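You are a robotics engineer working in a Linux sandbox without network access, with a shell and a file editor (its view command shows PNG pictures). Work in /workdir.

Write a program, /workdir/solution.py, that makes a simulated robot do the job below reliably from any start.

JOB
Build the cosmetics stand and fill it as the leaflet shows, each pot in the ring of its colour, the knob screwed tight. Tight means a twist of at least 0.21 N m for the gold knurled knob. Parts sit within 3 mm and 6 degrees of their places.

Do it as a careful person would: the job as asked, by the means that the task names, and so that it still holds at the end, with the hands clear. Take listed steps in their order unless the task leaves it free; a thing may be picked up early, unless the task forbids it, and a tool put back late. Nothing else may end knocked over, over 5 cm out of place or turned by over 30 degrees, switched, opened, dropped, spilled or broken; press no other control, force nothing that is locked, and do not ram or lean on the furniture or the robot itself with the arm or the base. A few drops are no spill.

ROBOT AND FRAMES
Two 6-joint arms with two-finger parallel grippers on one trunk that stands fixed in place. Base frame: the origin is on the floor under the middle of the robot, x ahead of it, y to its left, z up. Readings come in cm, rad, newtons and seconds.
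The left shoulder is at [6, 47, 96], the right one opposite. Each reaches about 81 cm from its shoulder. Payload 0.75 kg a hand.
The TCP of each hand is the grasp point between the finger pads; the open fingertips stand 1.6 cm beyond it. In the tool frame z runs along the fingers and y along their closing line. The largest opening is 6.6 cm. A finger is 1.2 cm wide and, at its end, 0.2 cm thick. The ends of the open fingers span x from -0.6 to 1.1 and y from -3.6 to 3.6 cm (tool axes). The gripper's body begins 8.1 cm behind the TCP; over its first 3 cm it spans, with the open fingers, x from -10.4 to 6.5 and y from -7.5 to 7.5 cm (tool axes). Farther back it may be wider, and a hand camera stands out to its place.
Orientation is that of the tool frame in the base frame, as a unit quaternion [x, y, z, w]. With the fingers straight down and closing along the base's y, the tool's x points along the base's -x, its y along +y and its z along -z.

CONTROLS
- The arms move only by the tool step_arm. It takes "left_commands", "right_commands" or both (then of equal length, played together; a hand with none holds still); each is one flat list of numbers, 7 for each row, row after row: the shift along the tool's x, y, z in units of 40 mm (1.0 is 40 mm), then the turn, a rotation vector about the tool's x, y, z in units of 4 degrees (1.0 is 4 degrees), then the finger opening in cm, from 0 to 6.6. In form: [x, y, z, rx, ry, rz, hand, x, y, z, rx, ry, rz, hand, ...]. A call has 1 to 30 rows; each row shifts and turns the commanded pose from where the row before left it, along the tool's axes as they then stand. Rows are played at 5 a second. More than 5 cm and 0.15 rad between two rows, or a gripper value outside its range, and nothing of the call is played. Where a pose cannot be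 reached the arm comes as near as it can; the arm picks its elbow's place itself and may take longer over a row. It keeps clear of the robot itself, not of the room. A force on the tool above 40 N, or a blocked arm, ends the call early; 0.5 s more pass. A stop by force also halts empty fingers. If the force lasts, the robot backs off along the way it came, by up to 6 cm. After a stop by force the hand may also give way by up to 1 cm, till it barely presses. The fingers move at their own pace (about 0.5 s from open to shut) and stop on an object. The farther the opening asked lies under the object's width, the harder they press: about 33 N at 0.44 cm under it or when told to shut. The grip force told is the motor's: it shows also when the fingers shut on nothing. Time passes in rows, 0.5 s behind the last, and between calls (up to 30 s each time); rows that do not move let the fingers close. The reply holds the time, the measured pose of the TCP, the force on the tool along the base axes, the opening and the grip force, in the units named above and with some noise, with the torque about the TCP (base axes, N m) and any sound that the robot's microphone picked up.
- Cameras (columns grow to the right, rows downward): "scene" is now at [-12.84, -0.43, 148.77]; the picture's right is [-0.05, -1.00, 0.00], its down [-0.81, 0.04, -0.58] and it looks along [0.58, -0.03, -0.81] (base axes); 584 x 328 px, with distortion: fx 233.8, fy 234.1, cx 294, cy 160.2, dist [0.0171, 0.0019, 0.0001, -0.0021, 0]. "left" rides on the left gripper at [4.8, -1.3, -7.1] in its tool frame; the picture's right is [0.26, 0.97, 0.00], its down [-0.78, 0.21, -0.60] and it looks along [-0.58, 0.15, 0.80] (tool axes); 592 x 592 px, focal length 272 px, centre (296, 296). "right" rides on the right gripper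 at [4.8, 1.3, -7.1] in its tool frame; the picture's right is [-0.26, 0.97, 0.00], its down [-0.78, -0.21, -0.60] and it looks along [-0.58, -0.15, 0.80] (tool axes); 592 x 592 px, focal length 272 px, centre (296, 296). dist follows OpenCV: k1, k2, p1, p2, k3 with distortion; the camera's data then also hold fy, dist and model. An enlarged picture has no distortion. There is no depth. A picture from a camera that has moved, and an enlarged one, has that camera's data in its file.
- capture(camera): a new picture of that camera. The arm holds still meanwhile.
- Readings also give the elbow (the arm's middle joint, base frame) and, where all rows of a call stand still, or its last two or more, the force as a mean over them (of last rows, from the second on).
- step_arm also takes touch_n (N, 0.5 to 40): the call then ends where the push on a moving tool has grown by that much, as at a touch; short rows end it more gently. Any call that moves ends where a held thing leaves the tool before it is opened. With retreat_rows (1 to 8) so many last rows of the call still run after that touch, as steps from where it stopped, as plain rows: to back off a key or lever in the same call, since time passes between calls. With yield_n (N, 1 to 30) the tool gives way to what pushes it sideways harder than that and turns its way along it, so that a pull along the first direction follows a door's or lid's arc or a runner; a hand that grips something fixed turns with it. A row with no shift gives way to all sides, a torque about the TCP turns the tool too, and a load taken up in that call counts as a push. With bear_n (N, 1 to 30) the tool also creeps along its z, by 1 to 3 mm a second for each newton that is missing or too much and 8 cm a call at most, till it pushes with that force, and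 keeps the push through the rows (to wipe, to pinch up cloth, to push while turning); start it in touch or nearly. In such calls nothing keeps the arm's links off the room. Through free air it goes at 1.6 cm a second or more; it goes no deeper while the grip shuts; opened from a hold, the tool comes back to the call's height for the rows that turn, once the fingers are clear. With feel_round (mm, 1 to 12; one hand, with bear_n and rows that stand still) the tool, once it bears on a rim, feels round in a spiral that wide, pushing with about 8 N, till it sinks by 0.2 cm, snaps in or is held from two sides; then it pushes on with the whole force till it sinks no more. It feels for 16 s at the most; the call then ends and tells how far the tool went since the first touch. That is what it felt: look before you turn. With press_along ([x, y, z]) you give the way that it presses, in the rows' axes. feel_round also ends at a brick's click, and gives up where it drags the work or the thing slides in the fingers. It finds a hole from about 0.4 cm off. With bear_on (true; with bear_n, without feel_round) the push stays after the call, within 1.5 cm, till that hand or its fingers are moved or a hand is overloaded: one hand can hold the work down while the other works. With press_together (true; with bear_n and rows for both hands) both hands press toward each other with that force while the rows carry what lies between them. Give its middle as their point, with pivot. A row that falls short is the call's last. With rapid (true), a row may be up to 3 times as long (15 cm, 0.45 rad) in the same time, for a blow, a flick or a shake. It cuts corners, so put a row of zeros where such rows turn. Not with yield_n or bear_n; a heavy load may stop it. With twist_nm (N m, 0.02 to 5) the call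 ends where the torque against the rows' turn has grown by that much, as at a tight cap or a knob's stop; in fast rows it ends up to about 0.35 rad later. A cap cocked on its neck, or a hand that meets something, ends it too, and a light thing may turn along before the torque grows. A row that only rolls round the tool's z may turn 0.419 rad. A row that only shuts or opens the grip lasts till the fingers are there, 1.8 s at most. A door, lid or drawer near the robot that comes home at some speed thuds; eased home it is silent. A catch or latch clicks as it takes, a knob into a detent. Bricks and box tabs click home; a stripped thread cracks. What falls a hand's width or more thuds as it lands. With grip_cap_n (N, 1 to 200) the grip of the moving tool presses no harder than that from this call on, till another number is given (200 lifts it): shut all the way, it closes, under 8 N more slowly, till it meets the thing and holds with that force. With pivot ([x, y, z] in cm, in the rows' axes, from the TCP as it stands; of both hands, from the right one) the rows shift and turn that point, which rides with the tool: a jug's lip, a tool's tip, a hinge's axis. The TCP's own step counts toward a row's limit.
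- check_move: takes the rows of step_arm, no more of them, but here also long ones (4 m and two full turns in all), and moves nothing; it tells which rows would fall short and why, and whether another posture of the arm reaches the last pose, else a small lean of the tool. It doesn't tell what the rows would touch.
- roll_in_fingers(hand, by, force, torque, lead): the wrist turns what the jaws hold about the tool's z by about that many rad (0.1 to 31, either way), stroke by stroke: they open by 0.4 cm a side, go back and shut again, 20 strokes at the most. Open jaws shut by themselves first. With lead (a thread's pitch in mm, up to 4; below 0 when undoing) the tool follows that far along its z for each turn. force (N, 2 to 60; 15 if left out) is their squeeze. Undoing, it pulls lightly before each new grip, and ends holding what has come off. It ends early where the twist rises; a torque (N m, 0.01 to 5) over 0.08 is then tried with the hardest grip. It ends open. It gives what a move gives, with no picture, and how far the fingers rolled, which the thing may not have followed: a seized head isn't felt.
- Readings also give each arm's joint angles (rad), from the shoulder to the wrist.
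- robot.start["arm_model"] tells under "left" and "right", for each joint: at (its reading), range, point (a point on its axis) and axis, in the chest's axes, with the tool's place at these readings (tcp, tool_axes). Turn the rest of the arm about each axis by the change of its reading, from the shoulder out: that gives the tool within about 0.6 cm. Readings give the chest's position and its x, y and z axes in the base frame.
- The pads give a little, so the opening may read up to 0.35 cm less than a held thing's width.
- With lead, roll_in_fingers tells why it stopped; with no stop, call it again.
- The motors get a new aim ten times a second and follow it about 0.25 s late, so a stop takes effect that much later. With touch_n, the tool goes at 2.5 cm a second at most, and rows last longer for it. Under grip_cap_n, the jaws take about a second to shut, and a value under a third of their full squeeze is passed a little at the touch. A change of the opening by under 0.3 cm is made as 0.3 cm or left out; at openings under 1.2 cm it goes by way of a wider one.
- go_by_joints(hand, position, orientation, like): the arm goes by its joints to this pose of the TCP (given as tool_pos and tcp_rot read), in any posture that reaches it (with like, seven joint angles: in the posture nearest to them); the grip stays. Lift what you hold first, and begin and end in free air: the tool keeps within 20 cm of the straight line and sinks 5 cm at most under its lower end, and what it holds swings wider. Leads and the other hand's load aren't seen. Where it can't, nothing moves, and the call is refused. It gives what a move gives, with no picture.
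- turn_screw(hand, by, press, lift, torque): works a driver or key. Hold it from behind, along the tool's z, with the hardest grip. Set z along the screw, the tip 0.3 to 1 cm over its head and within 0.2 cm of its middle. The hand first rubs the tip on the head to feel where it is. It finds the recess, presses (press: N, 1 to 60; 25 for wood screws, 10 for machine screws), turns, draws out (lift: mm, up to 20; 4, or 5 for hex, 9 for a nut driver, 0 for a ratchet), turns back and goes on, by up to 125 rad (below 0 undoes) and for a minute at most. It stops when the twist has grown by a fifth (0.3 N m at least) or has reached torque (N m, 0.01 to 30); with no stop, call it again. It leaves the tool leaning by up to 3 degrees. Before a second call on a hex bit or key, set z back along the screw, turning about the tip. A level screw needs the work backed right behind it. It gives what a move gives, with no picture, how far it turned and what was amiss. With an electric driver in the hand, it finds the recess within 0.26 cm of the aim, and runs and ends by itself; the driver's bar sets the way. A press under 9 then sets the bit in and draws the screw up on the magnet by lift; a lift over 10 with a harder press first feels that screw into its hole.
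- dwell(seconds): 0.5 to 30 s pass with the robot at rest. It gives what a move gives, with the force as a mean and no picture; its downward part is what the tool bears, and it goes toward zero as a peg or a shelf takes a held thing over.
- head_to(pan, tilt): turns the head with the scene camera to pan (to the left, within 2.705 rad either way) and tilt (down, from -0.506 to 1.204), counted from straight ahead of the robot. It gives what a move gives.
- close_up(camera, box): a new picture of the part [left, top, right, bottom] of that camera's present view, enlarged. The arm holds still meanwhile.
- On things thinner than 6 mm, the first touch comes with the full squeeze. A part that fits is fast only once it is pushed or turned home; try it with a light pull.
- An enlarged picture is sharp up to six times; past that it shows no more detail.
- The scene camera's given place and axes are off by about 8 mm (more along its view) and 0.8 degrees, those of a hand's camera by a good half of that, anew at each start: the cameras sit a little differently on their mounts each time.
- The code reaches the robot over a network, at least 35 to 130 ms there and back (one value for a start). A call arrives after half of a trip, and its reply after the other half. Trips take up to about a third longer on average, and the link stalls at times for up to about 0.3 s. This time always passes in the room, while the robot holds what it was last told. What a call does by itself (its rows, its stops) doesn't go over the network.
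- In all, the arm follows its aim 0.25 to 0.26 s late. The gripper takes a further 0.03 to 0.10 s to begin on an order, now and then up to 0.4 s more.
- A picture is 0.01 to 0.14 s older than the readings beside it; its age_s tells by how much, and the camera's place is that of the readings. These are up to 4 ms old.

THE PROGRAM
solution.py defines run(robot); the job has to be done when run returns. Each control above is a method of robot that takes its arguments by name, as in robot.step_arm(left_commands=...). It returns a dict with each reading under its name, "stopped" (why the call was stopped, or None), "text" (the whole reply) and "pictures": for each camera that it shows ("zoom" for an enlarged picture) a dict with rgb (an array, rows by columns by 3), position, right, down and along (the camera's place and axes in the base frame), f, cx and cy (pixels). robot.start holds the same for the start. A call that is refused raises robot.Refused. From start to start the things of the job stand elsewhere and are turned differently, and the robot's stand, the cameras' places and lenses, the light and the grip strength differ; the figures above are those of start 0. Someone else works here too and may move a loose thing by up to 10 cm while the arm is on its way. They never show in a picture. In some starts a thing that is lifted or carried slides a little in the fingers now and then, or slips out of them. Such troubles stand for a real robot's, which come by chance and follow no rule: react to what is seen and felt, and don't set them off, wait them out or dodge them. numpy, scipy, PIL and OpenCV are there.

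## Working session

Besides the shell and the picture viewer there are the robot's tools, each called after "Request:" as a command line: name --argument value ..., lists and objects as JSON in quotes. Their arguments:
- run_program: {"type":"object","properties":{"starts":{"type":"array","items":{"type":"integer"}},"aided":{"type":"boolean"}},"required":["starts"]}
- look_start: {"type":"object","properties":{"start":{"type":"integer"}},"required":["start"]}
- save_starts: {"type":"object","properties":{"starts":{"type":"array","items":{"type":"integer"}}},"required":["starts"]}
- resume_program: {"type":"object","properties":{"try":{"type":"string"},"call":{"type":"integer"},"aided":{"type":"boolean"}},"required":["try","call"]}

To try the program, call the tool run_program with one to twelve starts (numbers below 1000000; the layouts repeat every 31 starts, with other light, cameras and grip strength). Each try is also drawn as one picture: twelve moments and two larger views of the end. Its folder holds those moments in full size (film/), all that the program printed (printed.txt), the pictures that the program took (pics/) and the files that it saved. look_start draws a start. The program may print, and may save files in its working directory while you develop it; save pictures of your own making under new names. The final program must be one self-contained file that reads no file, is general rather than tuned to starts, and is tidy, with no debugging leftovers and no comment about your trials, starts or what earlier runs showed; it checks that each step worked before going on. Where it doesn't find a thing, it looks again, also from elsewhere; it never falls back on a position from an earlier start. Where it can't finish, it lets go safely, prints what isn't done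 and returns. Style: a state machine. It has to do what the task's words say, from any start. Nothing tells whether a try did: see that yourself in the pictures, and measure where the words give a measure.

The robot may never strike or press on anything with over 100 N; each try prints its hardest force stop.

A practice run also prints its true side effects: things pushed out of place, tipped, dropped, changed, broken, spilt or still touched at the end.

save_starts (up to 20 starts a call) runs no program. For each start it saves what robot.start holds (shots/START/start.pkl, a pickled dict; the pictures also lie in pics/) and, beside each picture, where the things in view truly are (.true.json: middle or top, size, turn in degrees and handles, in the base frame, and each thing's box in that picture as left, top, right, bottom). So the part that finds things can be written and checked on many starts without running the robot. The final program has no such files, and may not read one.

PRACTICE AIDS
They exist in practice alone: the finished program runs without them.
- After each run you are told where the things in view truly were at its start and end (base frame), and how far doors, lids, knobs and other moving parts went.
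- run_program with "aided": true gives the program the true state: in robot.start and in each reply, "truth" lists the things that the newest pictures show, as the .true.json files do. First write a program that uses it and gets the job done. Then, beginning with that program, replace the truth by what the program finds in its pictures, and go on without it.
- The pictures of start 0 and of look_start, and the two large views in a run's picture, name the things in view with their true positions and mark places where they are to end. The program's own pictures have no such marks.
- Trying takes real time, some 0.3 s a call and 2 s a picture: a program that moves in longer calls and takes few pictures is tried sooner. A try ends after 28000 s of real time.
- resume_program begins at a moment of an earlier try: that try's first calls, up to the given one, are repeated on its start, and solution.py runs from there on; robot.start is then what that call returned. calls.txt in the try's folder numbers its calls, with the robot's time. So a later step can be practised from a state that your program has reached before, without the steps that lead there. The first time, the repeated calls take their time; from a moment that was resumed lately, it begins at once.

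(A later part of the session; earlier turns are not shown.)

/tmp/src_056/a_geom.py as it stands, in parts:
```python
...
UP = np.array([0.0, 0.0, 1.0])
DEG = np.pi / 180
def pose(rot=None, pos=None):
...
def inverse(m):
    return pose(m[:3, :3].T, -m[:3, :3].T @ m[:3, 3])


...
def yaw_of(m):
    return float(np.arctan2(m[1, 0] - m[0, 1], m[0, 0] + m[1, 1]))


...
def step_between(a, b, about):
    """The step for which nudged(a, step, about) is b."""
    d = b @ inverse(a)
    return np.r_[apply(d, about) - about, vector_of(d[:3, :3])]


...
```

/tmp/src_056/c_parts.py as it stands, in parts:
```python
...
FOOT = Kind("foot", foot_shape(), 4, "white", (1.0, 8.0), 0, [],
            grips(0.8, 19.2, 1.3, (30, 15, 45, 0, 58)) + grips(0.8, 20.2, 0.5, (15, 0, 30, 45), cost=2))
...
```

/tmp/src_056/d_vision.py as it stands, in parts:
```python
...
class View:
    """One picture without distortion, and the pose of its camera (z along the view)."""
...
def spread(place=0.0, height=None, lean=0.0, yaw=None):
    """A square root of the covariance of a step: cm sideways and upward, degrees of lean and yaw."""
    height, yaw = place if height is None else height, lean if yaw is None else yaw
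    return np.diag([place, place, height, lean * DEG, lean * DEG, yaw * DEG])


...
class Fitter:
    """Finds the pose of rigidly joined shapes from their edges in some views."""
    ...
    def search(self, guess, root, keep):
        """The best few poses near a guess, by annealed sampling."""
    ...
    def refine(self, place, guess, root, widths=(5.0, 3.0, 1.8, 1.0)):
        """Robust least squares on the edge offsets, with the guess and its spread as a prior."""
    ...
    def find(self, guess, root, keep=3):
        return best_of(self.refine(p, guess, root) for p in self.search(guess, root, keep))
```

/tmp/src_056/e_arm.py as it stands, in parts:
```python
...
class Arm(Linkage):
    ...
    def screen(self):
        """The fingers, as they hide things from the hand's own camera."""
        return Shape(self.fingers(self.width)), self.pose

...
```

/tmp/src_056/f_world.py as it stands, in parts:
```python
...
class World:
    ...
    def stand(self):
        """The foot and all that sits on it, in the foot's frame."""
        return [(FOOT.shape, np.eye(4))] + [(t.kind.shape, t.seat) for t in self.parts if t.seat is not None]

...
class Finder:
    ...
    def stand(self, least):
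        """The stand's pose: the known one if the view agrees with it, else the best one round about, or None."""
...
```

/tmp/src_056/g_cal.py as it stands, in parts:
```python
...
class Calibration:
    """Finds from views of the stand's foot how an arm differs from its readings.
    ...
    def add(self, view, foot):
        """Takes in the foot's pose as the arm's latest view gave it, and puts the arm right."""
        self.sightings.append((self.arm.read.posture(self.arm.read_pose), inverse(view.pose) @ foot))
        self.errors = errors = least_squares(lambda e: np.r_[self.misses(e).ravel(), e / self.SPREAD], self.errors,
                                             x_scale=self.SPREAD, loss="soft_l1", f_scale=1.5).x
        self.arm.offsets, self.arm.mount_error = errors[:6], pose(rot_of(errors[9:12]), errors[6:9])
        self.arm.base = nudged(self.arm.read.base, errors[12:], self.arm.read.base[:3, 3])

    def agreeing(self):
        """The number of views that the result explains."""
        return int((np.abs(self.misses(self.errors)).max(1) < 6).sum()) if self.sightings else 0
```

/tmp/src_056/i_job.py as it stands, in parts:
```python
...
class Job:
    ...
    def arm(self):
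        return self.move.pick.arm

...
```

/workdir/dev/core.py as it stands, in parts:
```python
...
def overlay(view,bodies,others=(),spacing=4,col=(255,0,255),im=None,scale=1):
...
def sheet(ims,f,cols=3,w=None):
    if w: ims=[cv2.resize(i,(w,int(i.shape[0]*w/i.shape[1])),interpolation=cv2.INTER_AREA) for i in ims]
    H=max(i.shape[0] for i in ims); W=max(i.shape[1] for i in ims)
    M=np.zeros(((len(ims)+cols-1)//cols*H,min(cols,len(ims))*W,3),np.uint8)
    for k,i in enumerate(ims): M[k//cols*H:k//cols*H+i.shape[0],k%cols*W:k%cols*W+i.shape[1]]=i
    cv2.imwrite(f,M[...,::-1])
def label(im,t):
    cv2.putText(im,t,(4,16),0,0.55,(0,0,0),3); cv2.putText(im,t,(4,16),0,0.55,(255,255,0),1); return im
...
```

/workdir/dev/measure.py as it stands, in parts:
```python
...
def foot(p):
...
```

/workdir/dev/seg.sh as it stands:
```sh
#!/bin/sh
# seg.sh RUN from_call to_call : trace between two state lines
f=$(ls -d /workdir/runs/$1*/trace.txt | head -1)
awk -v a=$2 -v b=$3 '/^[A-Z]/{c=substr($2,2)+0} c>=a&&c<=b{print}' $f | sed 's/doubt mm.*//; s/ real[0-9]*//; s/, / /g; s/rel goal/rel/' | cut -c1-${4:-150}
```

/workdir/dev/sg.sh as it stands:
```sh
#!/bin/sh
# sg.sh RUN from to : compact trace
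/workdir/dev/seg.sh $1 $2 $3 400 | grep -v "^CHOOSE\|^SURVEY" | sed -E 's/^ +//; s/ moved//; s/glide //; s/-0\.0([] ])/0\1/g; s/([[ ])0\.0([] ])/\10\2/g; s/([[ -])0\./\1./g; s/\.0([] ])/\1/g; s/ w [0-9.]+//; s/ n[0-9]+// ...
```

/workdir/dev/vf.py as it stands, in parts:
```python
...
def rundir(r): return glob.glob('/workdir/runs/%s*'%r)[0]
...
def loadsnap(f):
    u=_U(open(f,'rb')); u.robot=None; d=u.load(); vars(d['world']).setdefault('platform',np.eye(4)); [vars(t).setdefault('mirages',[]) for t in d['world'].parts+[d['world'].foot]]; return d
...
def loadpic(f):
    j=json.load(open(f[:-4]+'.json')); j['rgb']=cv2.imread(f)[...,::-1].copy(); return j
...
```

```bash
cd /workdir; sh dev/sg.sh 056_start65 607 790 135 | cut -c1-135 | head -130
```

```text
PICK c607 t845 tray l35 cost 4.6 from [48.8 42.3 75] lean 0
fit195 tray m0.84 [-.06 -.05 .01] [0 .2 0] 
settle True 2 [.08 .04 .12] [-.2 .1 -.2]
c612 [-.01 .04 -2.46] got [-.1 .05 -2.26] F [4 -1 3] 
c613 [.09 -.01 -.8] got [-.18 .02 -.92] F [-8 0 4] 
c614 [.27 -.04 -.19] got [.19 -.02 -.37] F [-15 0 3] 
grip 0 -> 2.52 32.9 tool [.01 .01 0]
c616 [0  4.6] got [-.37 .02 3.14] F [0  -8] rel [-9.41 -39.7 -4.82] [-.5 -1.7 27.3]
c617 [0  1.46] got [.03 .04 1.42] F [1 -1 -7] rel [-9.44 -39.75 -3.4] [-.6 -1.6 27.4]
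CARRY c617 t864 
swing c618 off 2.2 cm 2.5 deg got [.15 .01 .07] dt 1.1
LINE_UP c619 t869 
fit196 tray m0.73 [.01 .09 0] [.2 0 -.2] 
fit197 foot m0.00 [0 0 ] [0  0] 
settle True 4 [-.05 -.03 -.15] [-.1 -.1 -.1]
fit198 tray m0.82 [.01 -.01 0] [.1 .1 .1] 
fit199 foot m0.00 [0 0 ] [0  0] 
INSERT c627 t876 
c628 [0  -1.73] got [.02 .02 -1.5] F [1 -1 4] rel [-.11 -.02 11.67] [0 -.4 -.1]
c629 [0  -.23] got [-.02 -.01 -.19] F [1 -1 4] rel [-.1 -.04 11.48] [0 -.4 -.1]
fit200 tray m0.81 [0 0 .01] [0 0 ] 
fit201 foot m0.00 [0 0 ] [0  0] 
c632 [.04 -.06 -1.49] got [-.02 .01 -1.48] F [1 -2 3] rel [-.07 -.09 9.99] [-.1 -.4 -.1]
c633 [.05 -.07 -1.49] got [.03 -.02 -1.51] F [2 -1 4] rel [-.05 -.06 8.48] [-.1 -.4 -.2]
c634 [.03 -.05 -1.48] got [.05 -.1 -1.45] F [1 -1 3] rel [.04 0 7.02] [-.1 -.4 -.1]
c635 [-.01 .03 -1.49] got [-.13 .02 -1.5] F [1 0 3] rel [.03 -.13 5.52] [-.1 -.4 -.2]
c636 [.1 .01 -1.49] got [-.02 -.05 -1.47] F [2 0 4] rel [.09 -.15 4.05] [0 -.5 -.2]
c637 [.12 .06 -1.5] got [-.01 -.01 -1.39] F [2 -2 4] rel [.1 -.16 2.65] [.1 -.6 -.4]
c638 [0  -1.6] got [.09 .04 -1.62] F [2 0 4] rel [.06 -.08 1.03] [-.2 -.6 -.4]
fit202 tray m0.81 [0 0 0] [0 0 .1] 
fit203 foot m0.90 [-.08 -.21 .05] [0 -.1 0] 
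c641 [0  -.56] got [.05 .06 -.54] F [3 0 4] rel [-.16 -.01 .47] [-.1 -.8 -.1]
c642 [0  -.52] got [-.01 .01 -.51] F [2 -1 5] rel [-.17 -.02 -.03] [-.1 -.8 -.2]
RELEASE c642 t892 
grip 4.2 -> 4.22 .1 tool [-.11 -.08 -.02]
c644 [.01 .15 7.7] got [-.16 .46 5.68] F [1 -1 -7] 
fit204 foot m0.72 [.06 -.09 -.25] [-.1 0 -.4] 
fit205 tray m0.82 [0 .18 -.03] [-.1 0 .4] 
fit206 tray m0.58 [.03 .16 .07] [.3 -.5 1.6] 
TROUBLE the tray is not in its place
RECOVER c646 t895 
swing c649 off 2.2 cm 2.5 deg got [.02 0 .05] dt .9
PICK c656 t905 tray r28 cost 4.3 from [36.6 3.1 83] lean 0
fit207 tray m0.81 [.02 .02 -.01] [.2 -.1 -.1] 
settle True 1 [.03 -.03 -.1] [.5 -.3 -.2]
c660 [-.03 .08 -2.67] got [-.01 .06 -2.69] F [2 2 5] 
c661 [-.01 .01 -.58] got [.04 .06 -.62] F [1 2 4] 
c662 [-.05 -.05 -.26] got [-.05 -.06 -.29] F [1 2 5] 
grip 0 -> 2.52 32.7 tool [.02 .02 -.01]
c664 [0  15.33] got [-.1 -.05 12.94] F [1 1 -7] rel [.11 .19 13.15] [1.3 1.8 1]
c665 [0  2.39] got [.06 .1 2.44] F [2 1 -7] rel [.21 .14 15.59] [1.3 1.8 .9]
CARRY c665 t922 
swing c666 off 2.9 cm 3.2 deg got [.02 -.1 0] dt 1.0
LINE_UP c667 t924 
fit208 tray m0.74 [-.04 .02 0] [-.1 .1 -.2] 
fit209 foot m0.00 [0  0] [0  0] 
swing c670 off 2.4 cm 2.8 deg got [.04 -.01 0] dt 1.6
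settle True 3 [-.05 0 -.03] [-.1 -.2 0]
fit210 tray m0.76 [0 0 .01] [0 0 0] 
fit211 foot m0.00 [0  0] [0  0] 
INSERT c674 t929 
c675 [0  -1.81] got [.05 .2 -.41] F [5 3 15] rel [.06 -.07 12.86] [-.6 -1.6 -.4]
feel c676 t945 rel [-.24 .36 3.83] [-.3 -2 -.1] F [1 3 4]  | head pan tilt: [0 .901]
fit212 tray m0.74 [0 0 0] [0 0 0] 
fit213 foot m0.77 [-.32 .11 .08] [0 0 0] 
c679 [.01 .28 -1.2] got [.02 .16 -1.3] F [0 1 4] rel [-.21 -.01 2.45] [-.1 -1.7 -.1]
c680 [0  -1.4] got [.06 .15 -1.33] F [0 0 3] rel [-.04 -.06 1.12] [-.2 -1.9 0]
fit214 tray m0.74 [0  0] [0 0 0] 
fit215 foot m0.95 [.12 .18 0] [0 0 0] 
c683 [.03 .17 -.63] got [-.01 .02 -.58] F [-1 0 4] rel [-.21 .03 .49] [-.3 -1.7 -.2]
c684 [0  -.54] got [.03 .09 -.27] F [-1 -3 8] rel [-.11 .01 .23] [-.3 -1.9 -.1]
c685 [0  -.28] got [.05 .06 .01] F [0 -1 10] rel [-.03 -.04 .24] [-.3 -2.3 -.2]
c686 [0  -.29] got [.02 .04 -.01] F [-2 -5 13] rel [.01 -.06 .23] [-.3 -2.3 -.2]
feel c687 t971 rel [.01 -.06 .16] [-.9 -3.1 -3.9] F [4 5 5]  | head pan tilt: [0 .901]
c688 [0  14.23] got [-.34 -.37 11.28] F [1 -1 -8] rel [-.54 .33 11.42] [.7 -.1 -4.5]
c689 [0  2.95] got [-.06 .39 3.02] F [2 2 -8] rel [-.15 .41 14.45] [.7 -.3 -4.5]
LINE_UP c689 t976 
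fit216 tray m0.79 [0 -.05 .03] [-3 .3 .4] 
fit217 foot m0.00 [0  0] [0  0] 
swing c692 off 2.9 cm 3.2 deg got [.05 0 .06] dt 1.6
settle True 5 [-.05 .04 .02] [-.1 -.1 -.1]
fit218 tray m0.78 [0 0 .01] [0 0 0] 
fit219 foot m0.00 [0  0] [0  0] 
INSERT c698 t984 
c699 [0  -1.85] got [.1 .31 -.51] F [4 4 14] rel [.2 -.07 12.79] [-.4 -1.7 -.5]
feel c700 t1004 rel [-.02 -.06 12.75] [-.1 -1.1 -.7] F [-8 -12 6]  | head pan tilt: [0 .901]
c701 [0  1.64] got [-.07 -.1 .42] F [-8 -11 -5] rel [-.17 .01 13.16] [0 .2 -.3]
c702 [0  1.22] got [-.07 .04 .83] F [-5 -7 -5] rel [-.16 .09 13.98] [.2 .6 0]
LINE_UP c702 t1006 
fit220 tray m0.70 [0 -.02 -.01] [-1 .2 -.1] 
fit221 foot m0.00 [0  0] [0  0] 
settle True 3 [-.03 -.01 .09] [-.1 -.2 .1]
fit222 tray m0.77 [0 0 .03] [0 0 0] 
fit223 foot m0.00 [0  0] [0  0] 
INSERT c709 t1012 
c710 [0  -1.93] got [.12 .3 -.59] F [4 4 14] rel [.19 -.13 12.79] [-.4 -1.6 -.3]
feel c711 t1032 rel [.06 -.28 12.74] [-.2 -1 -1.4] F [-3 -7 8]  | head pan tilt: [0 .901]
c712 [0  1.65] got [-.64 .01 .31] F [-6 -7 -3] rel [-.04 .4 13.04] [.5 .4 .1]
c713 [0  1.34] got [.03 .04 .75] F [-5 -6 -6] rel [-.01 .37 13.79] [.5 .8 0]
TROUBLE the tray does not go in
RECOVER c713 t1034 
c716 [.54 -.27 1.99] got [.38 .01 2.12] F [-6 -8 -6] rel [.02 0 15.97] [.6 .6 .3]
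swing c717 off 1.9 cm 2.5 deg got [.05 -.02 0] dt .9
REPLAN c724 t1042 
CARRY c724 t1042 
LINE_UP c725 t1047 
fit224 tray m0.69 [0 -.03 .02] [-1 .1 -.2] 
fit225 foot m0.00 [0  0] [0  0] 
settle True 2 [-.03 .01 -.29] [-.2 .2 -.2]
fit226 tray m0.79 [0 .01 -.02] [-.1 .1 .1] 
fit227 foot m0.00 [0  0] [0  0] 
INSERT c731 t1051 
c732 [0  -1.5] got [.08 .28 -.18] F [4 5 13] rel [.17 -.04 12.77] [-.3 -1.4 -.5]
feel c733 t1071 rel [.02 -.17 12.74] [-.3 -.6 -1.7] F [6 5 11]  | head pan tilt: [0 .901]
c734 [0  1.65] got [-.6 -.17 .37] F [-6 -10 -5] rel [-.26 .46 13.09] [.5 .8 -.1]
c735 [0  1.29] got [.05 .1 .98] F [-5 -8 -5] rel [-.16 .43 14.07] [.6 1 -.1]
LINE_UP c735 t1073 
fit228 tray m0.78 [0 -.01 .01] [-.8 .1 0] 
fit229 foot m0.00 [0  0] [0  0] 
settle True 3 [.02 0 .2] [-.2 -.1 -.2]
fit230 tray m0.80 [0 -.01 0] [0 0 0] 
fit231 foot m0.00 [0  0] [0  0] 
INSERT c742 t1078 
c743 [0  -2.03] got [.11 .3 -.7] F [4 4 14] rel [.25 -.1 12.78] [-.5 -1.7 -.6]
feel c744 t1098 rel [.21 -.2 12.77] [-.8 -1.3 -.3] F [-6 -10 6]  | head pan tilt: [0 .901]
c745 [0  1.62] got [-.51 0 .31] F [-9 -11 -3] rel [.12 .35 13.07] [0 0 -.1]
c746 [0  1.31] got [-.05 .06 .85] F [-6 -6 -6] rel [.15 .41 13.91] [.3 .5 .2]
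LINE_UP c746 t1100 
fit232 tray m0.78 [0 -.02 0] [-.9 .1 0] 
fit233 foot m0.00 [0  0] [0  0] 
```

```bash
cd /workdir/dev; cat > q55.py <<'E'
import glob,re,sys
for r in sorted(glob.glob('/workdir/runs/056_*')+glob.glob('/workdir/runs/052_*')+glob.glob('/workdir/runs/049_*')):
    t=open(r+'/trace.txt').read(); out=[]
    for seg in re.split(r'\n(?=PICK|HAUL|PUSH)',t):
        h=seg.split('\n')[0]
        for name in sys.argv[1:]:
            if h.startswith('PICK') and (' %s '%name) in h and 'ASIDE' not in h and 'INSERT' in seg:
                ins=seg[seg.index('INSERT'):]; lu=seg[seg.index('LINE_UP'):seg.index('INSERT')]
                n=re.findall(r'foot m([\d.]+) n(\d+)',lu)
                rel=seg[seg.index('RELEASE'):] if 'RELEASE' in seg else ''
                f=re.findall(r'fit\d+ (\w+)(?: pot)? m([\d.]+) n(\d+) moved (\[[^\]]*\])',rel)
                g=[x for x in re.findall(r'foot m([\d.]+) n(\d+) moved (\[[^\]]*\])',ins.split('RELEASE')[0]) if int(x[1])>60]
                out.append('%s %s seen%s feels%d tries%d mv%s | %s%s'%(name,re.search(r' ([lr]\d+) cost',h)[1],n[-1][1],ins.count('feel c'),seg.count('INSERT'),g[0][2] if g else '',' '.join('%s'%m+(mv if k<2 else '') for k,(a,m,c,mv) in enumerate(f[:3])),' NOT' if 'not in its' in rel else ''))
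    for o in out: print(r[14:],o.replace(', ',' ').replace('0.','.'))
E
python3 q55.py tray
```

```text
049_start48 tray l42 seen0 feels0 tries1 mv[.04 -.18 .09] | .73[-.01 -.11 -.08] .88[-.0 .1 -.09] .88
049_start49 tray l35 seen0 feels0 tries1 mv[.25 -.08 .0] | .70[.01 -.01 -.02] .89[-.28 .08 -.07] .89 NOT
049_start49 tray r28 seen0 feels3 tries1 mv[.13 .17 -.02] | .70[-.03 -.05 -.02] .84[.01 -.05 -.01] .84
049_start50 tray l35 seen0 feels0 tries1 mv[.06 -.26 -.0] | .71[.04 .04 -.12] .83[-.03 .3 -.04] .83 NOT
049_start50 tray l28 seen0 feels2 tries1 mv[.06 -.09 -.0] | .72[.07 -.1 .05] .80[-.04 .12 .06] .80
049_start57 tray l35 seen0 feels0 tries1 mv[.07 -.07 .05] | .68[-.08 .08 -.02] .84[-.12 .1 -.03] .84
049_start60 tray l35 seen0 feels1 tries1 mv[.33 -.34 -.03] | .61[-.07 .07 -.02] .85[-.11 .09 -.03] .84
049_start63 tray l35 seen0 feels0 tries1 mv[.04 -.17 -.0] | .73[-.03 .18 -.06] .91[.01 .15 -.05] .91
049_start72 tray l42 seen0 feels0 tries1 mv[.01 .08 .01] | .96[.08 -.02 -.07] .88[-.09 .02 -.07] .88
049_start73 tray l35 seen0 feels0 tries1 mv[.11 -.18 -.0] | .64[-.4 .65 .03] .88[-.46 .69 .04] .88
049_start76 tray l28 seen0 feels3 tries3 mv | .86[-.14 .26 .0]
049_start76 tray l35 seen0 feels0 tries1 mv[.39 -.08 .09] | .65[.09 .44 -.05] .89[.02 .53 -.02] .89
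052_start103 tray l35 seen0 feels0 tries1 mv[.05 -.16 .09] | .68[-.01 -.05 -.03] .86[-.07 .17 -.08] .86
052_start52 tray l35 seen0 feels0 tries1 mv[.01 -.15 .04] | .63[-.03 .15 -.05] .84[-.07 .13 -.06] .84
052_start53 tray l35 seen0 feels0 tries1 mv[.01 -.04 -.02] | .70[.05 -.02 -.01] .89[.0 .07 -.03] .88
052_start55 tray l35 seen0 feels0 tries1 mv[.05 -.06 .02] | .77[-.05 .06 -.04] .91[-.09 .07 -.04] .91
052_start56 tray l35 seen80 feels0 tries1 mv[.03 -.03 .0] | .76[.0 -.03 .01] .88[.02 -.0 .01] .88
052_start58 tray l35 seen0 feels0 tries1 mv[.18 -.12 .02] | .71[-.06 .03 -.03] .87[-.11 .02 -.03] .87
052_start59 tray l35 seen0 feels0 tries1 mv[.0 .03 .04] | .74[-.07 .1 -.05] .91[-.12 .12 -.04] .91
052_start66 tray l35 seen0 feels0 tries1 mv[.06 -.11 -.01] | .72[.08 -.03 -.07] .86[-.05 .19 -.03] .86
052_start74 tray l35 seen0 feels0 tries1 mv[.03 -.06 -.0] | .77[.02 -.03 .01] .88[-.03 -.0 .01] .88
052_start75 tray l35 seen0 feels0 tries1 mv[.08 -.12 .05] | .72[-.05 .15 -.09] .88[-.09 .15 -.08] .88
052_start80 tray l35 seen0 feels0 tries1 mv[.03 -.17 .1] | .74[.06 -.08 -.02] .87[-.05 .17 -.07] .87 NOT
052_start80 tray l28 seen0 feels3 tries1 mv[-.2 -.04 -.07] | .73[.22 -.29 -.01] .89[.16 -.12 -.01] .88
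056_start105 tray l35 seen0 feels0 tries1 mv[.07 -.2 -.01] | .70[.0 .0 -.03] .89[-.06 .03 -.01] .90
056_start61 tray l42 seen0 feels0 tries1 mv[.11 .09 -.01] | .77[.1 -.05 -.04] .87[-.07 -.05 -.08] .87
056_start62 tray l35 seen0 feels0 tries1 mv[.09 -.0 .03] | .75[.09 -.01 -.04] .89[-.08 .02 -.07] .89
056_start64 tray l35 seen0 feels0 tries1 mv[.03 -.1 -.01] | .78[.04 -.02 -.01] .90[.01 -.06 .0] .90
056_start65 tray l35 seen0 feels0 tries1 mv[-.08 -.21 .05] | .72[.06 -.09 -.25] .82[.0 .18 -.03] .58 NOT
056_start65 tray r28 seen0 feels7 tries6 mv[-.32 .11 .08] | .80[-.09 .12 -.01]
056_start65 tray r42 seen0 feels2 tries1 mv[-.01 .27 .03] | .78[.21 .26 .04] .80[.09 .01 .11] .80 NOT
056_start65 tray r35 seen0 feels3 tries3 mv | .82[.12 -.01 .04]
056_start65 tray r42 seen0 feels3 tries3 mv | .82[.03 .12 .03]
056_start65 tray r35 seen0 feels3 tries3 mv[-.13 .07 .03] | .81[-.04 .05 .0]
056_start65 tray r28 seen0 feels3 tries1 mv[-.09 .07 .06] | .60[-.2 -.38 -.01] .81[-.22 -.4 .0] .81
056_start67 tray l35 seen0 feels0 tries1 mv[.06 -.23 -.0] | .64[.03 .02 -.02] .87[-.03 .04 .02] .87
056_start68 tray l35 seen0 feels0 tries1 mv[.15 -.09 .02] | .69[-.03 .01 .03] .87[-.06 -.01 .04] .87
056_start69 tray l35 seen0 feels0 tries1 mv[.08 -.01 .02] | .77[-.08 .01 -.05] .90[-.11 .01 -.04] .90
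056_start70 tray l42 seen0 feels1 tries1 mv[.32 -.39 .02] | .60[-.21 .31 -.01] .88[-.26 .35 .01] .88
056_start71 tray l35 seen0 feels0 tries1 mv[.13 -.04 .12] | .77[.12 -.01 -.11] .86[-.13 .07 -.12] .86
056_start77 tray l35 seen0 feels0 tries1 mv[-.01 -.25 .11] | .64[-.01 .15 -.07] .86[-.05 .27 -.11] .86
056_start82 tray l35 seen0 feels0 tries1 mv[.07 -.12 .02] | .59[-.02 .13 -.14] .82[-.02 .13 -.11] .81
```

```bash
cd /workdir/dev; python3 q55.py dish | cut -c1-60 | awk '{print $1,$3,$4,$5,$6}' | tr '\n' ';'; python3 vf.py 056_start65 202 204 205 
```

```text
049_start48 l28 seen958 feels0 tries1;049_start49 l28 seen869 feels0 tries1;049_start50 l20 seen400 feels0 tries1;049_start57 l20 seen747 feels0 tries1;049_start60 l28 seen869 feels0 tries1;049_start63 l20 seen273 feels0 tries1;049_start72 l28 seen641 feels1 tries1;049_start73 l28 seen893 feels0 tries1;049_start76 l28 seen606 feels0 tries1;052_start103 l28 seen1155 feels0 tries1;052_start52 l20 seen866 feels0 tries1;052_start53 l20 seen1259 feels0 tries1;052_start55 l20 seen836 feels0 tries1;052_start56 l20 seen1044 feels0 tries1;052_start58 l28 seen573 feels0 tries1;052_start59 l28 seen767 feels0 tries1;052_start66 l28 seen1114 feels1 tries1;052_start74 l20 seen1024 feels0 tries1;052_start75 l20 seen560 feels0 tries1;052_start80 l28 seen949 feels1 tries1;056_start105 l20 seen735 feels0 tries1;056_start61 l20 seen929 feels0 tries1;056_start62 l28 seen1064 feels0 tries1;056_start64 l20 seen836 feels0 tries1;056_start65 l20 seen597 feels0 tries1;056_start67 l20 seen941 feels0 tries1;056_start68 l28 seen1073 feels0 tries1;056_start69 l28 seen714 feels0 tries1;056_start70 l36 seen480 feels1 tries1;056_start71 l20 seen860 feels0 tries1;056_start77 l20 seen847 feels0 tries1;056_start82 l28 seen1071 feels0 tries1;
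```

View /workdir/v/a.png

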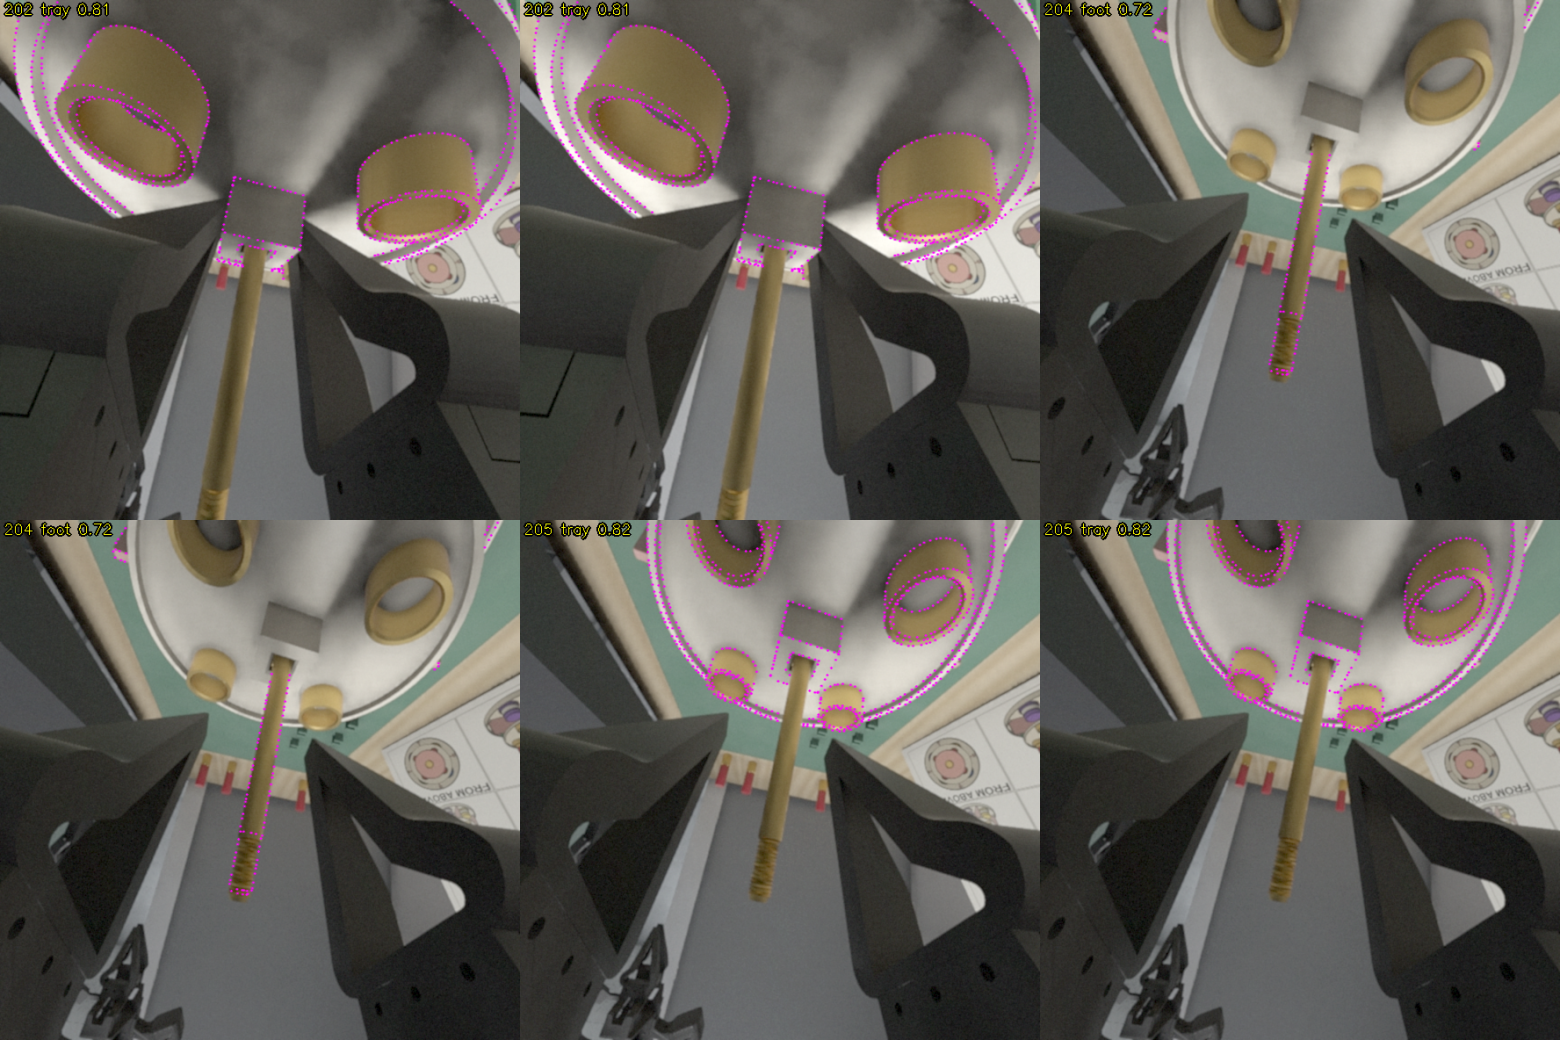

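```bash
cd /workdir; for s in 70 77 64 69 61 105; do echo "== $s"; grep -B7 "TROUBLE" runs/056_start$s/trace.txt | sed -E 's/ moved//; s/glide //; s/doubt mm.*//; s/, / /g; s/ real[0-9]+//' | cut -c1-130 | grep -v "^--" | tail -34; done; grep -B3 -A3 TROUBLE runs/056_start68/trace.txt | cut -c1-120
```

```text
== 70
   c201 [0.52 0.04 -0.7] got [0.52 0.02 -0.74] F [-8.0 -10.0 1.0] w 2.37 
   c202 [0.25 0.04 -0.12] got [0.16 0.04 -0.14] F [-8.0 -11.0 2.0] w 2.37 
   grip 0.0 -> 0.81 32.5 tool [0.08 -0.01 -0.01]
   c204 [0.0 0.0 4.0] got [-0.05 0.05 1.13] F [0.0 2.0 -10.0] w 0.78 
   c205 [0.0 0.0 2.87] got [0.09 0.14 1.68] F [5.0 8.0 -14.0] w 0.78 
   c206 [0.0 0.0 1.19] got [0.06 0.08 0.89] F [7.0 10.0 -15.0] w 0.78 
   steer c207 miss [0.9 -0.14 -1.28] [1.5 3.1 -1.5] dq [0.009 -0.001 0.045 -0.03 -0.015 0.065] F [-8.0 -14.0 -6.0]
  TROUBLE the right arm stopped: stopped in row 2 (right hand): the force on the tool passed its limit at 40 N (the readings are f
SURVEY c806 t1101 
   swing c807 off 2.1 cm 2.1 deg got [-0.06 0.06 -0.09] dt 2.4
CHOOSE c814 t1107 
PICK c814 t1107 spacer l45 cost 2.1 from [40.2 23.2 74.0] lean 0
   fit233 spacer m0.85 n254 [0.1 -0.06 0.06] [0.1 0.2 -0.0] 
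   settle True rounds 2 miss [-0.09 -0.07 -0.1] [-0.3 0.3 -0.2]
   c819 [-1.85 -0.06 -1.97] got [-2.12 0.13 -2.97] F [14.0 -6.0 -6.0] w 3.89 
  TROUBLE the hand does not get to the spacer
   c823 [4.49 -0.13 6.22] got [4.36 -0.6 7.04] F [-18.0 9.0 1.0] w 3.89 
SURVEY c823 t1127 
CHOOSE c830 t1133 
PICK c830 t1133 spacer l55 cost 3.1 from [40.3 23.1 74.1] lean 0
   fit234 spacer m0.96 n246 [-0.06 0.04 -0.05] [-0.2 -0.3 -0.0] 
   settle True rounds 3 miss [-0.03 -0.03 0.02] [-0.1 0.3 -0.2]
   c836 [-0.03 2.1 -1.5] got [-0.28 2.43 -2.44] F [9.0 -13.0 -8.0] w 3.89 
  TROUBLE the hand does not get to the spacer
   grip 0.0 -> 2.85 33.6 tool [-0.03 -0.02 0.0]
SCREW c1111 t1564 
   roll c1113 t1578 2.7 {'twist_nm': 0.12} False q 1.54 twist 0.02 F [-1.0 2.0 -0.0] h 0.05 stopped in row 18 (right hand): the he
   grip 6.6 -> 6.59 0.0 tool [-0.04 -0.0 0.02]
   roll c1115 t1582 0.0 {} True q 0.01 twist -0.02 F [-3.0 -2.0 -1.0] h  
   fit297 foot m0.66 n1930 [1.0 -0.69 0.01] [-0.0 0.0 -3.4] 
   fit298 knob m0.75 n459 [-0.05 -0.04 -0.08] [0.0 0.0 0.0] 
  TROUBLE the hand has left the knob's middle
== 77
   fit053 foot m0.59 n1457 [-0.03 -0.13 0.09] [-0.9 -0.3 -0.4] 
RELEASE c401 t573 
   grip 4.8 -> 4.76 0.0 tool [0.02 -0.09 -0.07]
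   c403 [0.06 -0.19 7.7] got [-0.36 -0.41 5.48] F [4.0 4.0 -7.0] w 4.76 
   fit054 foot m0.64 n2474 [0.03 0.05 -0.06] [0.3 0.8 1.0] 
   fit055 purple pot m0.73 n659 [0.01 -0.07 0.05] [-0.0 -0.1 0.0] 
   fit056 purple pot m0.55 n665 [-0.08 -0.13 0.07] [-0.6 -0.1 0.0] 
  TROUBLE the purple pot is not in its place
== 64
   fit037 blue pot m0.76 n456 [0.64 0.02 0.05] [0.0 0.1 0.0] 
   fit038 blue pot m0.57 n350 [0.73 0.14 -0.1] [2.2 -1.9 0.0] 
   settle True rounds 2 miss [-0.09 0.04 0.03] [-0.2 0.3 0.1]
   c248 [-0.64 -1.03 -2.27] got [-0.62 -1.0 -2.26] F [2.0 2.0 4.0] w 5.59 
   c249 [-0.16 -0.29 -0.53] got [-0.17 -0.34 -0.51] F [2.0 2.0 3.0] w 5.59 
   c250 [-0.07 -0.08 -0.28] got [-0.02 -0.08 -0.19] F [2.0 1.0 4.0] w 5.59 
   grip 0.0 -> 0.0 5.5 tool [-0.08 -0.16 -0.21]
  TROUBLE the blue pot is not well in the hand
== 69
PICK c295 t410 blue pot r30 cost 2.3 from [42.2 -28.8 75.0] lean 0
   fit053 blue pot m0.81 n429 [-0.12 0.09 -0.03] [0.1 0.1 -0.0] 
   settle False rounds 4 miss [-0.05 -0.11 0.15] [-0.0 -0.2 0.3]
   c302 [-0.93 0.75 -2.15] got [-0.62 0.62 -1.97] F [3.0 1.0 4.0] w 5.6 
   c303 [-0.52 0.34 -0.7] got [-0.68 0.29 -0.73] F [2.0 1.0 4.0] w 5.6 
   c304 [0.05 0.15 -0.22] got [-0.08 0.2 -0.3] F [0.0 -0.0 4.0] w 5.6 
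   grip 0.0 -> 0.0 22.7 tool [-0.01 0.07 -0.18]
  TROUBLE the blue pot is not well in the hand
== 61
   fit002 foot m0.86 n720 [-0.11 0.14 -0.05] [-0.0 0.0 0.0] 
SURVEY c89 t150 
CHOOSE c96 t153 
PICK c96 t153 column l57 cost 2.4 from [32.3 20.6 75.0] lean 0
   fit003 column m0.80 n1264 [0.01 -0.04 -0.02] [0.3 -0.2 0.4] 
   settle False rounds 4 miss [-0.05 -0.08 -0.27] [0.2 0.2 -0.4]
   c103 [0.56 2.32 -1.6] got [0.3 2.85 -2.47] F [4.0 -9.0 -5.0] w 5.59 
  TROUBLE the hand does not get to the column
PICK c656 t913 tray l35 cost 4.8 from [61.1 44.1 75.0] lean 7
   fit188 tray m0.86 n1317 [0.23 0.06 0.06] [0.1 -0.4 -0.0] 
   settle True rounds 4 miss [-0.13 -0.07 -0.13] [0.2 0.1 -0.1]
   c663 [0.92 0.75 -2.46] got [0.74 0.87 -2.16] F [-10.0 1.0 4.0] w 4.08 
   c664 [0.42 0.05 -0.83] got [0.48 0.06 -0.92] F [-11.0 2.0 4.0] w 4.08 
   c665 [0.05 0.07 -0.18] got [0.07 0.18 -0.14] F [-10.0 1.0 4.0] w 4.08 
   grip 0.0 -> 0.07 28.3 tool [0.11 -0.0 -0.02]
  TROUBLE the tray is not well in the hand
== 105
PICK c835 t1063 dish l28 cost 4.2 from [34.6 33.2 75.0] lean 0
   fit260 dish m0.83 n798 [-0.02 -0.11 0.01] [-0.1 0.1 -0.0] 
   settle True rounds 2 miss [-0.04 0.01 0.03] [0.3 0.3 -0.0]
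   c840 [-0.57 1.03 -2.29] got [-0.59 0.8 -2.24] F [2.0 -1.0 4.0] w 4.17 
   c841 [-0.12 0.47 -0.57] got [-0.24 0.54 -0.57] F [2.0 -2.0 4.0] w 4.17 
   c842 [0.05 0.06 -0.27] got [0.03 0.12 -0.34] F [1.0 -0.0 5.0] w 4.17 
   grip 0.0 -> 0.17 26.5 tool [0.01 -0.0 -0.05]
  TROUBLE the dish is not well in the hand
LOCATE c10 t10 real10 
CALIBRATE c18 t11 real22 
   swing c31 off 1.9 cm 2.3 deg got [-0.0, 0.02, -0.0] dt 1.5
  TROUBLE the left hand's views of the foot do not agree
RECOVER c60 t106 real119 
STOW c62 t108 real120 
   swing c63 off 0.2 cm 0.4 deg got [0.53, -0.2, -0.08] dt 0.8
```

```bash
cd /workdir; cat src/g_cal.py; grep -l "do not agree" runs/0[45]*/printed.txt; sed -n 18,62p runs/056_start68/calls.txt | cut -c1-60 | tr '\n' ';'; ls runs/056_start68/pics | grep png | head -70 | tr '\n' ' '
```

```text
# ------------------------------------------------------------------ calibration

class Calibration:
    """Finds from views of the stand's foot how an arm differs from its readings.

    The unknowns are the offsets of the six joints, the seat of the camera and the seat of the shoulder.
    """

    SPREAD = np.r_[np.array([1.5, 1, 1, 3, 3, 3]) * DEG, [0.5] * 3, [0.5 * DEG] * 3, [1.0] * 3, [0.7 * DEG] * 3]
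    NOISE = np.r_[[0.02] * 3, [0.05 * DEG] * 3]
    MIDDLE = UP * 2

    def __init__(self, arm, foot):
        self.arm, self.foot, self.sightings, self.errors = arm, foot, [], np.zeros(18)

    def camera(self, read_joints, errors):
        tool = nudged(self.arm.read.tool(read_joints + errors[:6]), errors[12:], self.arm.read.base[:3, 3])
        return tool @ pose(rot_of(errors[9:12]), errors[6:9]) @ self.arm.mount

    def viewpoints(self, is_free, count):
        """Free postures whose views of the foot together tell the most."""
        arm, rng, middle, options = self.arm, np.random.default_rng(0), apply(self.foot, self.MIDDLE), []
        for _ in range(8000):
            ray = -rot_z(rng.uniform(0, 2 * np.pi)) @ rot_y(rng.uniform(0.1, 1.0))[:, 2]
            turn = turn_onto(UP, ray) @ rot_z(rng.uniform(0, 2 * np.pi)) @ rot_y(rng.uniform(0, 0.4))
            camera = pose(turn @ rot_z(rng.uniform(0, 2 * np.pi)), middle - ray * rng.uniform(27, 44))
            tool = camera @ inverse(arm.mount)
            q = arm.posture(tool)
            if arm.reaches(tool, 2.0) and np.abs(q[[3, 5]]).max() < 2 and is_free(q):
                effects = np.array([step_between(camera, self.camera(q, e / 100), middle) * 100 / self.NOISE
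                                    for e in np.diag(self.SPREAD)])
                options.append((q, effects @ effects.T))
            if len(options) == 120:
                break
        known, chosen = np.eye(18), []
        while options and len(chosen) < count:
            q, gain = options.pop(np.argmax([np.linalg.slogdet(known + gain)[1] for _, gain in options]))
            known = known + gain
            chosen.append(q)
        return chosen

    def misses(self, errors):
        return np.array([step_between(self.foot, self.camera(q, errors) @ seen, apply(self.foot, self.MIDDLE))
                         for q, seen in self.sightings]) / self.NOISE

    def add(self, view, foot):
        """Takes in the foot's pose as the arm's latest view gave it, and puts the arm right."""
        self.sightings.append((self.arm.read.posture(self.arm.read_pose), inverse(view.pose) @ foot))
        self.errors = errors = least_squares(lambda e: np.r_[self.misses(e).ravel(), e / self.SPREAD], self.errors,
                                             x_scale=self.SPREAD, loss="soft_l1", f_scale=1.5).x
        self.arm.offsets, self.arm.mount_error = errors[:6], pose(rot_of(errors[9:12]), errors[6:9])
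        self.arm.base = nudged(self.arm.read.base, errors[12:], self.arm.read.base[:3, 3])

    def agreeing(self):
        """The number of views that the result explains."""
        return int((np.abs(self.misses(self.errors)).max(1) < 6).sum()) if self.sightings else 0
runs/056_start68/printed.txt
18 11.7 s close_up;19 20.9 s step_arm;20 21.1 s capture;21 21.5 s close_up;22 23.8 s step_arm;23 23.9 s capture;24 24.2 s close_up;25 27.1 s step_arm;26 27.1 s capture;27 27.4 s close_up;28 30.7 s step_arm;29 30.7 s capture;30 31.1 s close_up;31 32.2 s go_by_joints;32 38.8 s step_arm;33 40.9 s step_arm;34 41.0 s capture;35 41.3 s close_up;36 48.2 s step_arm;37 53.8 s step_arm;38 53.8 s capture;39 54.1 s close_up;40 61.0 s step_arm;41 64.5 s step_arm;42 64.6 s capture;43 65.0 s close_up;44 71.7 s step_arm;45 72.7 s step_arm;46 72.7 s capture;47 73.1 s close_up;48 80.3 s step_arm;49 81.1 s step_arm;50 81.1 s capture;51 81.6 s close_up;52 87.7 s step_arm;53 87.8 s capture;54 88.0 s close_up;55 95.0 s step_arm;56 98.3 s step_arm;57 98.4 s capture;58 98.6 s close_up;59 105.6 s step_arm;60 106.3 s step_arm;61 107.4 s dwell;62 108.4 s dwell;000_left.png 000_right.png 000_scene.png 004_left.png 010_right.png 014_scene.png 015_zoom.png 016_zoom.png 017_zoom.png 018_zoom.png 019_zoom.png 020_zoom.png 023_left.png 024_zoom.png 026_left.png 027_zoom.png 030_left.png 031_zoom.png 033_left.png 034_zoom.png 040_left.png 041_zoom.png 046_left.png 047_zoom.png 051_left.png 052_zoom.png 056_left.png 057_zoom.png 061_left.png 062_zoom.png 065_left.png 066_zoom.png 070_left.png 071_zoom.png 079_left.png 084_right.png 087_scene.png 088_zoom.png 089_zoom.png 090_zoom.png 091_zoom.png 092_zoom.png 093_zoom.png 096_left.png 097_zoom.png 099_left.png 1000_zoom.png 1001_zoom.png 1002_zoom.png 1003_zoom.png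 1005_zoom.png 100_zoom.png 1016_left.png 1017_zoom.png 1024_left.png 1025_zoom.png 1028_left.png 1029_zoom.png 1032_left.png 1033_zoom.png 1036_zoom.png 1037_zoom.png 1038_zoom.png 1039_zoom.png 103_left.png 1040_zoom.png 1041_zoom.png 1043_right.png 104_zoom.png 1062_right.png 
```

```bash
cd /workdir/dev; cat > q56.py <<'E'
import vf,sys,os,glob
from core import *
r='056_start68'; j=vf.loadsnap(vf.rundir(r)+'/snap/0018_CALIBRATE.pk'); W=j['world']; arm=j['arms'][0]
cal=Calibration(arm,W.foot.pose); ims=[]; print(W.foot.pose[:3,3],yaw_of(W.foot.pose)/DEG, j['head'].correction[:3,3])
for n in (23,26,30,33,40,46,51,56,61,65,70):
    vs=[]
    for f in ('%03d_left.png'%n,'%03d_zoom.png'%(n+1)):
        v=View(vf.loadpic(vf.rundir(r)+'/pics/'+f)); arm.read_pose=v.pose@inverse(arm.mount); v.pose=arm.pose@arm.mount_error@arm.mount; vs.append(v)
    doubt = spread(2, 1.5, 3.5) if len(cal.sightings) < 3 else spread(1, 1, 2)
    sc=[arm.screen()]
    f0=Fitter(vs[:1],W.stand(),sc,UP*2).find(W.foot.pose,doubt,5)
    f=Fitter(vs,W.stand(),sc,UP*2).refine(f0.pose,f0.pose,spread(1,1,3))
    st=step_between(W.foot.pose,f.pose,W.foot.pose[:3,3])
    if f.match>.55: cal.add(vs[1],f.pose)
    print(n,round(f0.match,2),round(f.match,2),st[:3].round(2),(st[3:]/DEG).round(1),cal.agreeing())
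    ims.append(label(overlay(vs[0],[(FOOT.shape,f.pose)],sc,6),str(n)))
sheet(ims[:8],'/workdir/v/a.png',4,w=400)
E
python3 q56.py
```

```text
[46.72728464  5.22410992 75.        ] 0.2869630571973428 [-1.07140937 -0.37921296  1.36409277]
23 0.81 0.88 [ 2.08  0.5  -0.89] [ 0.5 -0.9  1.2] 1
26 0.84 0.89 [ 0.08  0.16 -0.04] [0.2 0.2 0.1] 2
30 0.8 0.9 [-0.51  0.65  0.11] [ 0.5 -0.2  0. ] 3
33 0.77 0.6 [4.39 1.61 1.21] [-0.7  1.8 -0.1] 1
40 0.85 0.87 [ 2.72  2.81 -0.29] [ 0.8 -0.1  0.6] 0
46 0.7 0.72 [ 2.2   1.62 -0.03] [ 0.9  0.5 -0.7] 0
51 0.25 0.15 [-1.36 -0.31  0.11] [ 0.2 -1.6 -0.3] 0
56 0.84 0.9 [ 1.94  0.22 -0.99] [-0.1 -0.2 -0.3] 0
61 0.67 0.52 [3.33 3.91 0.12] [ 1.8 -1.8  0.8] 0
65 0.83 0.87 [ 0.94 -0.57 -0.58] [ 0.5 -0.2 -0.1] 0
70 0.78 0.85 [ 0.55  1.52 -0.73] [0.  0.  0.1] 0
```

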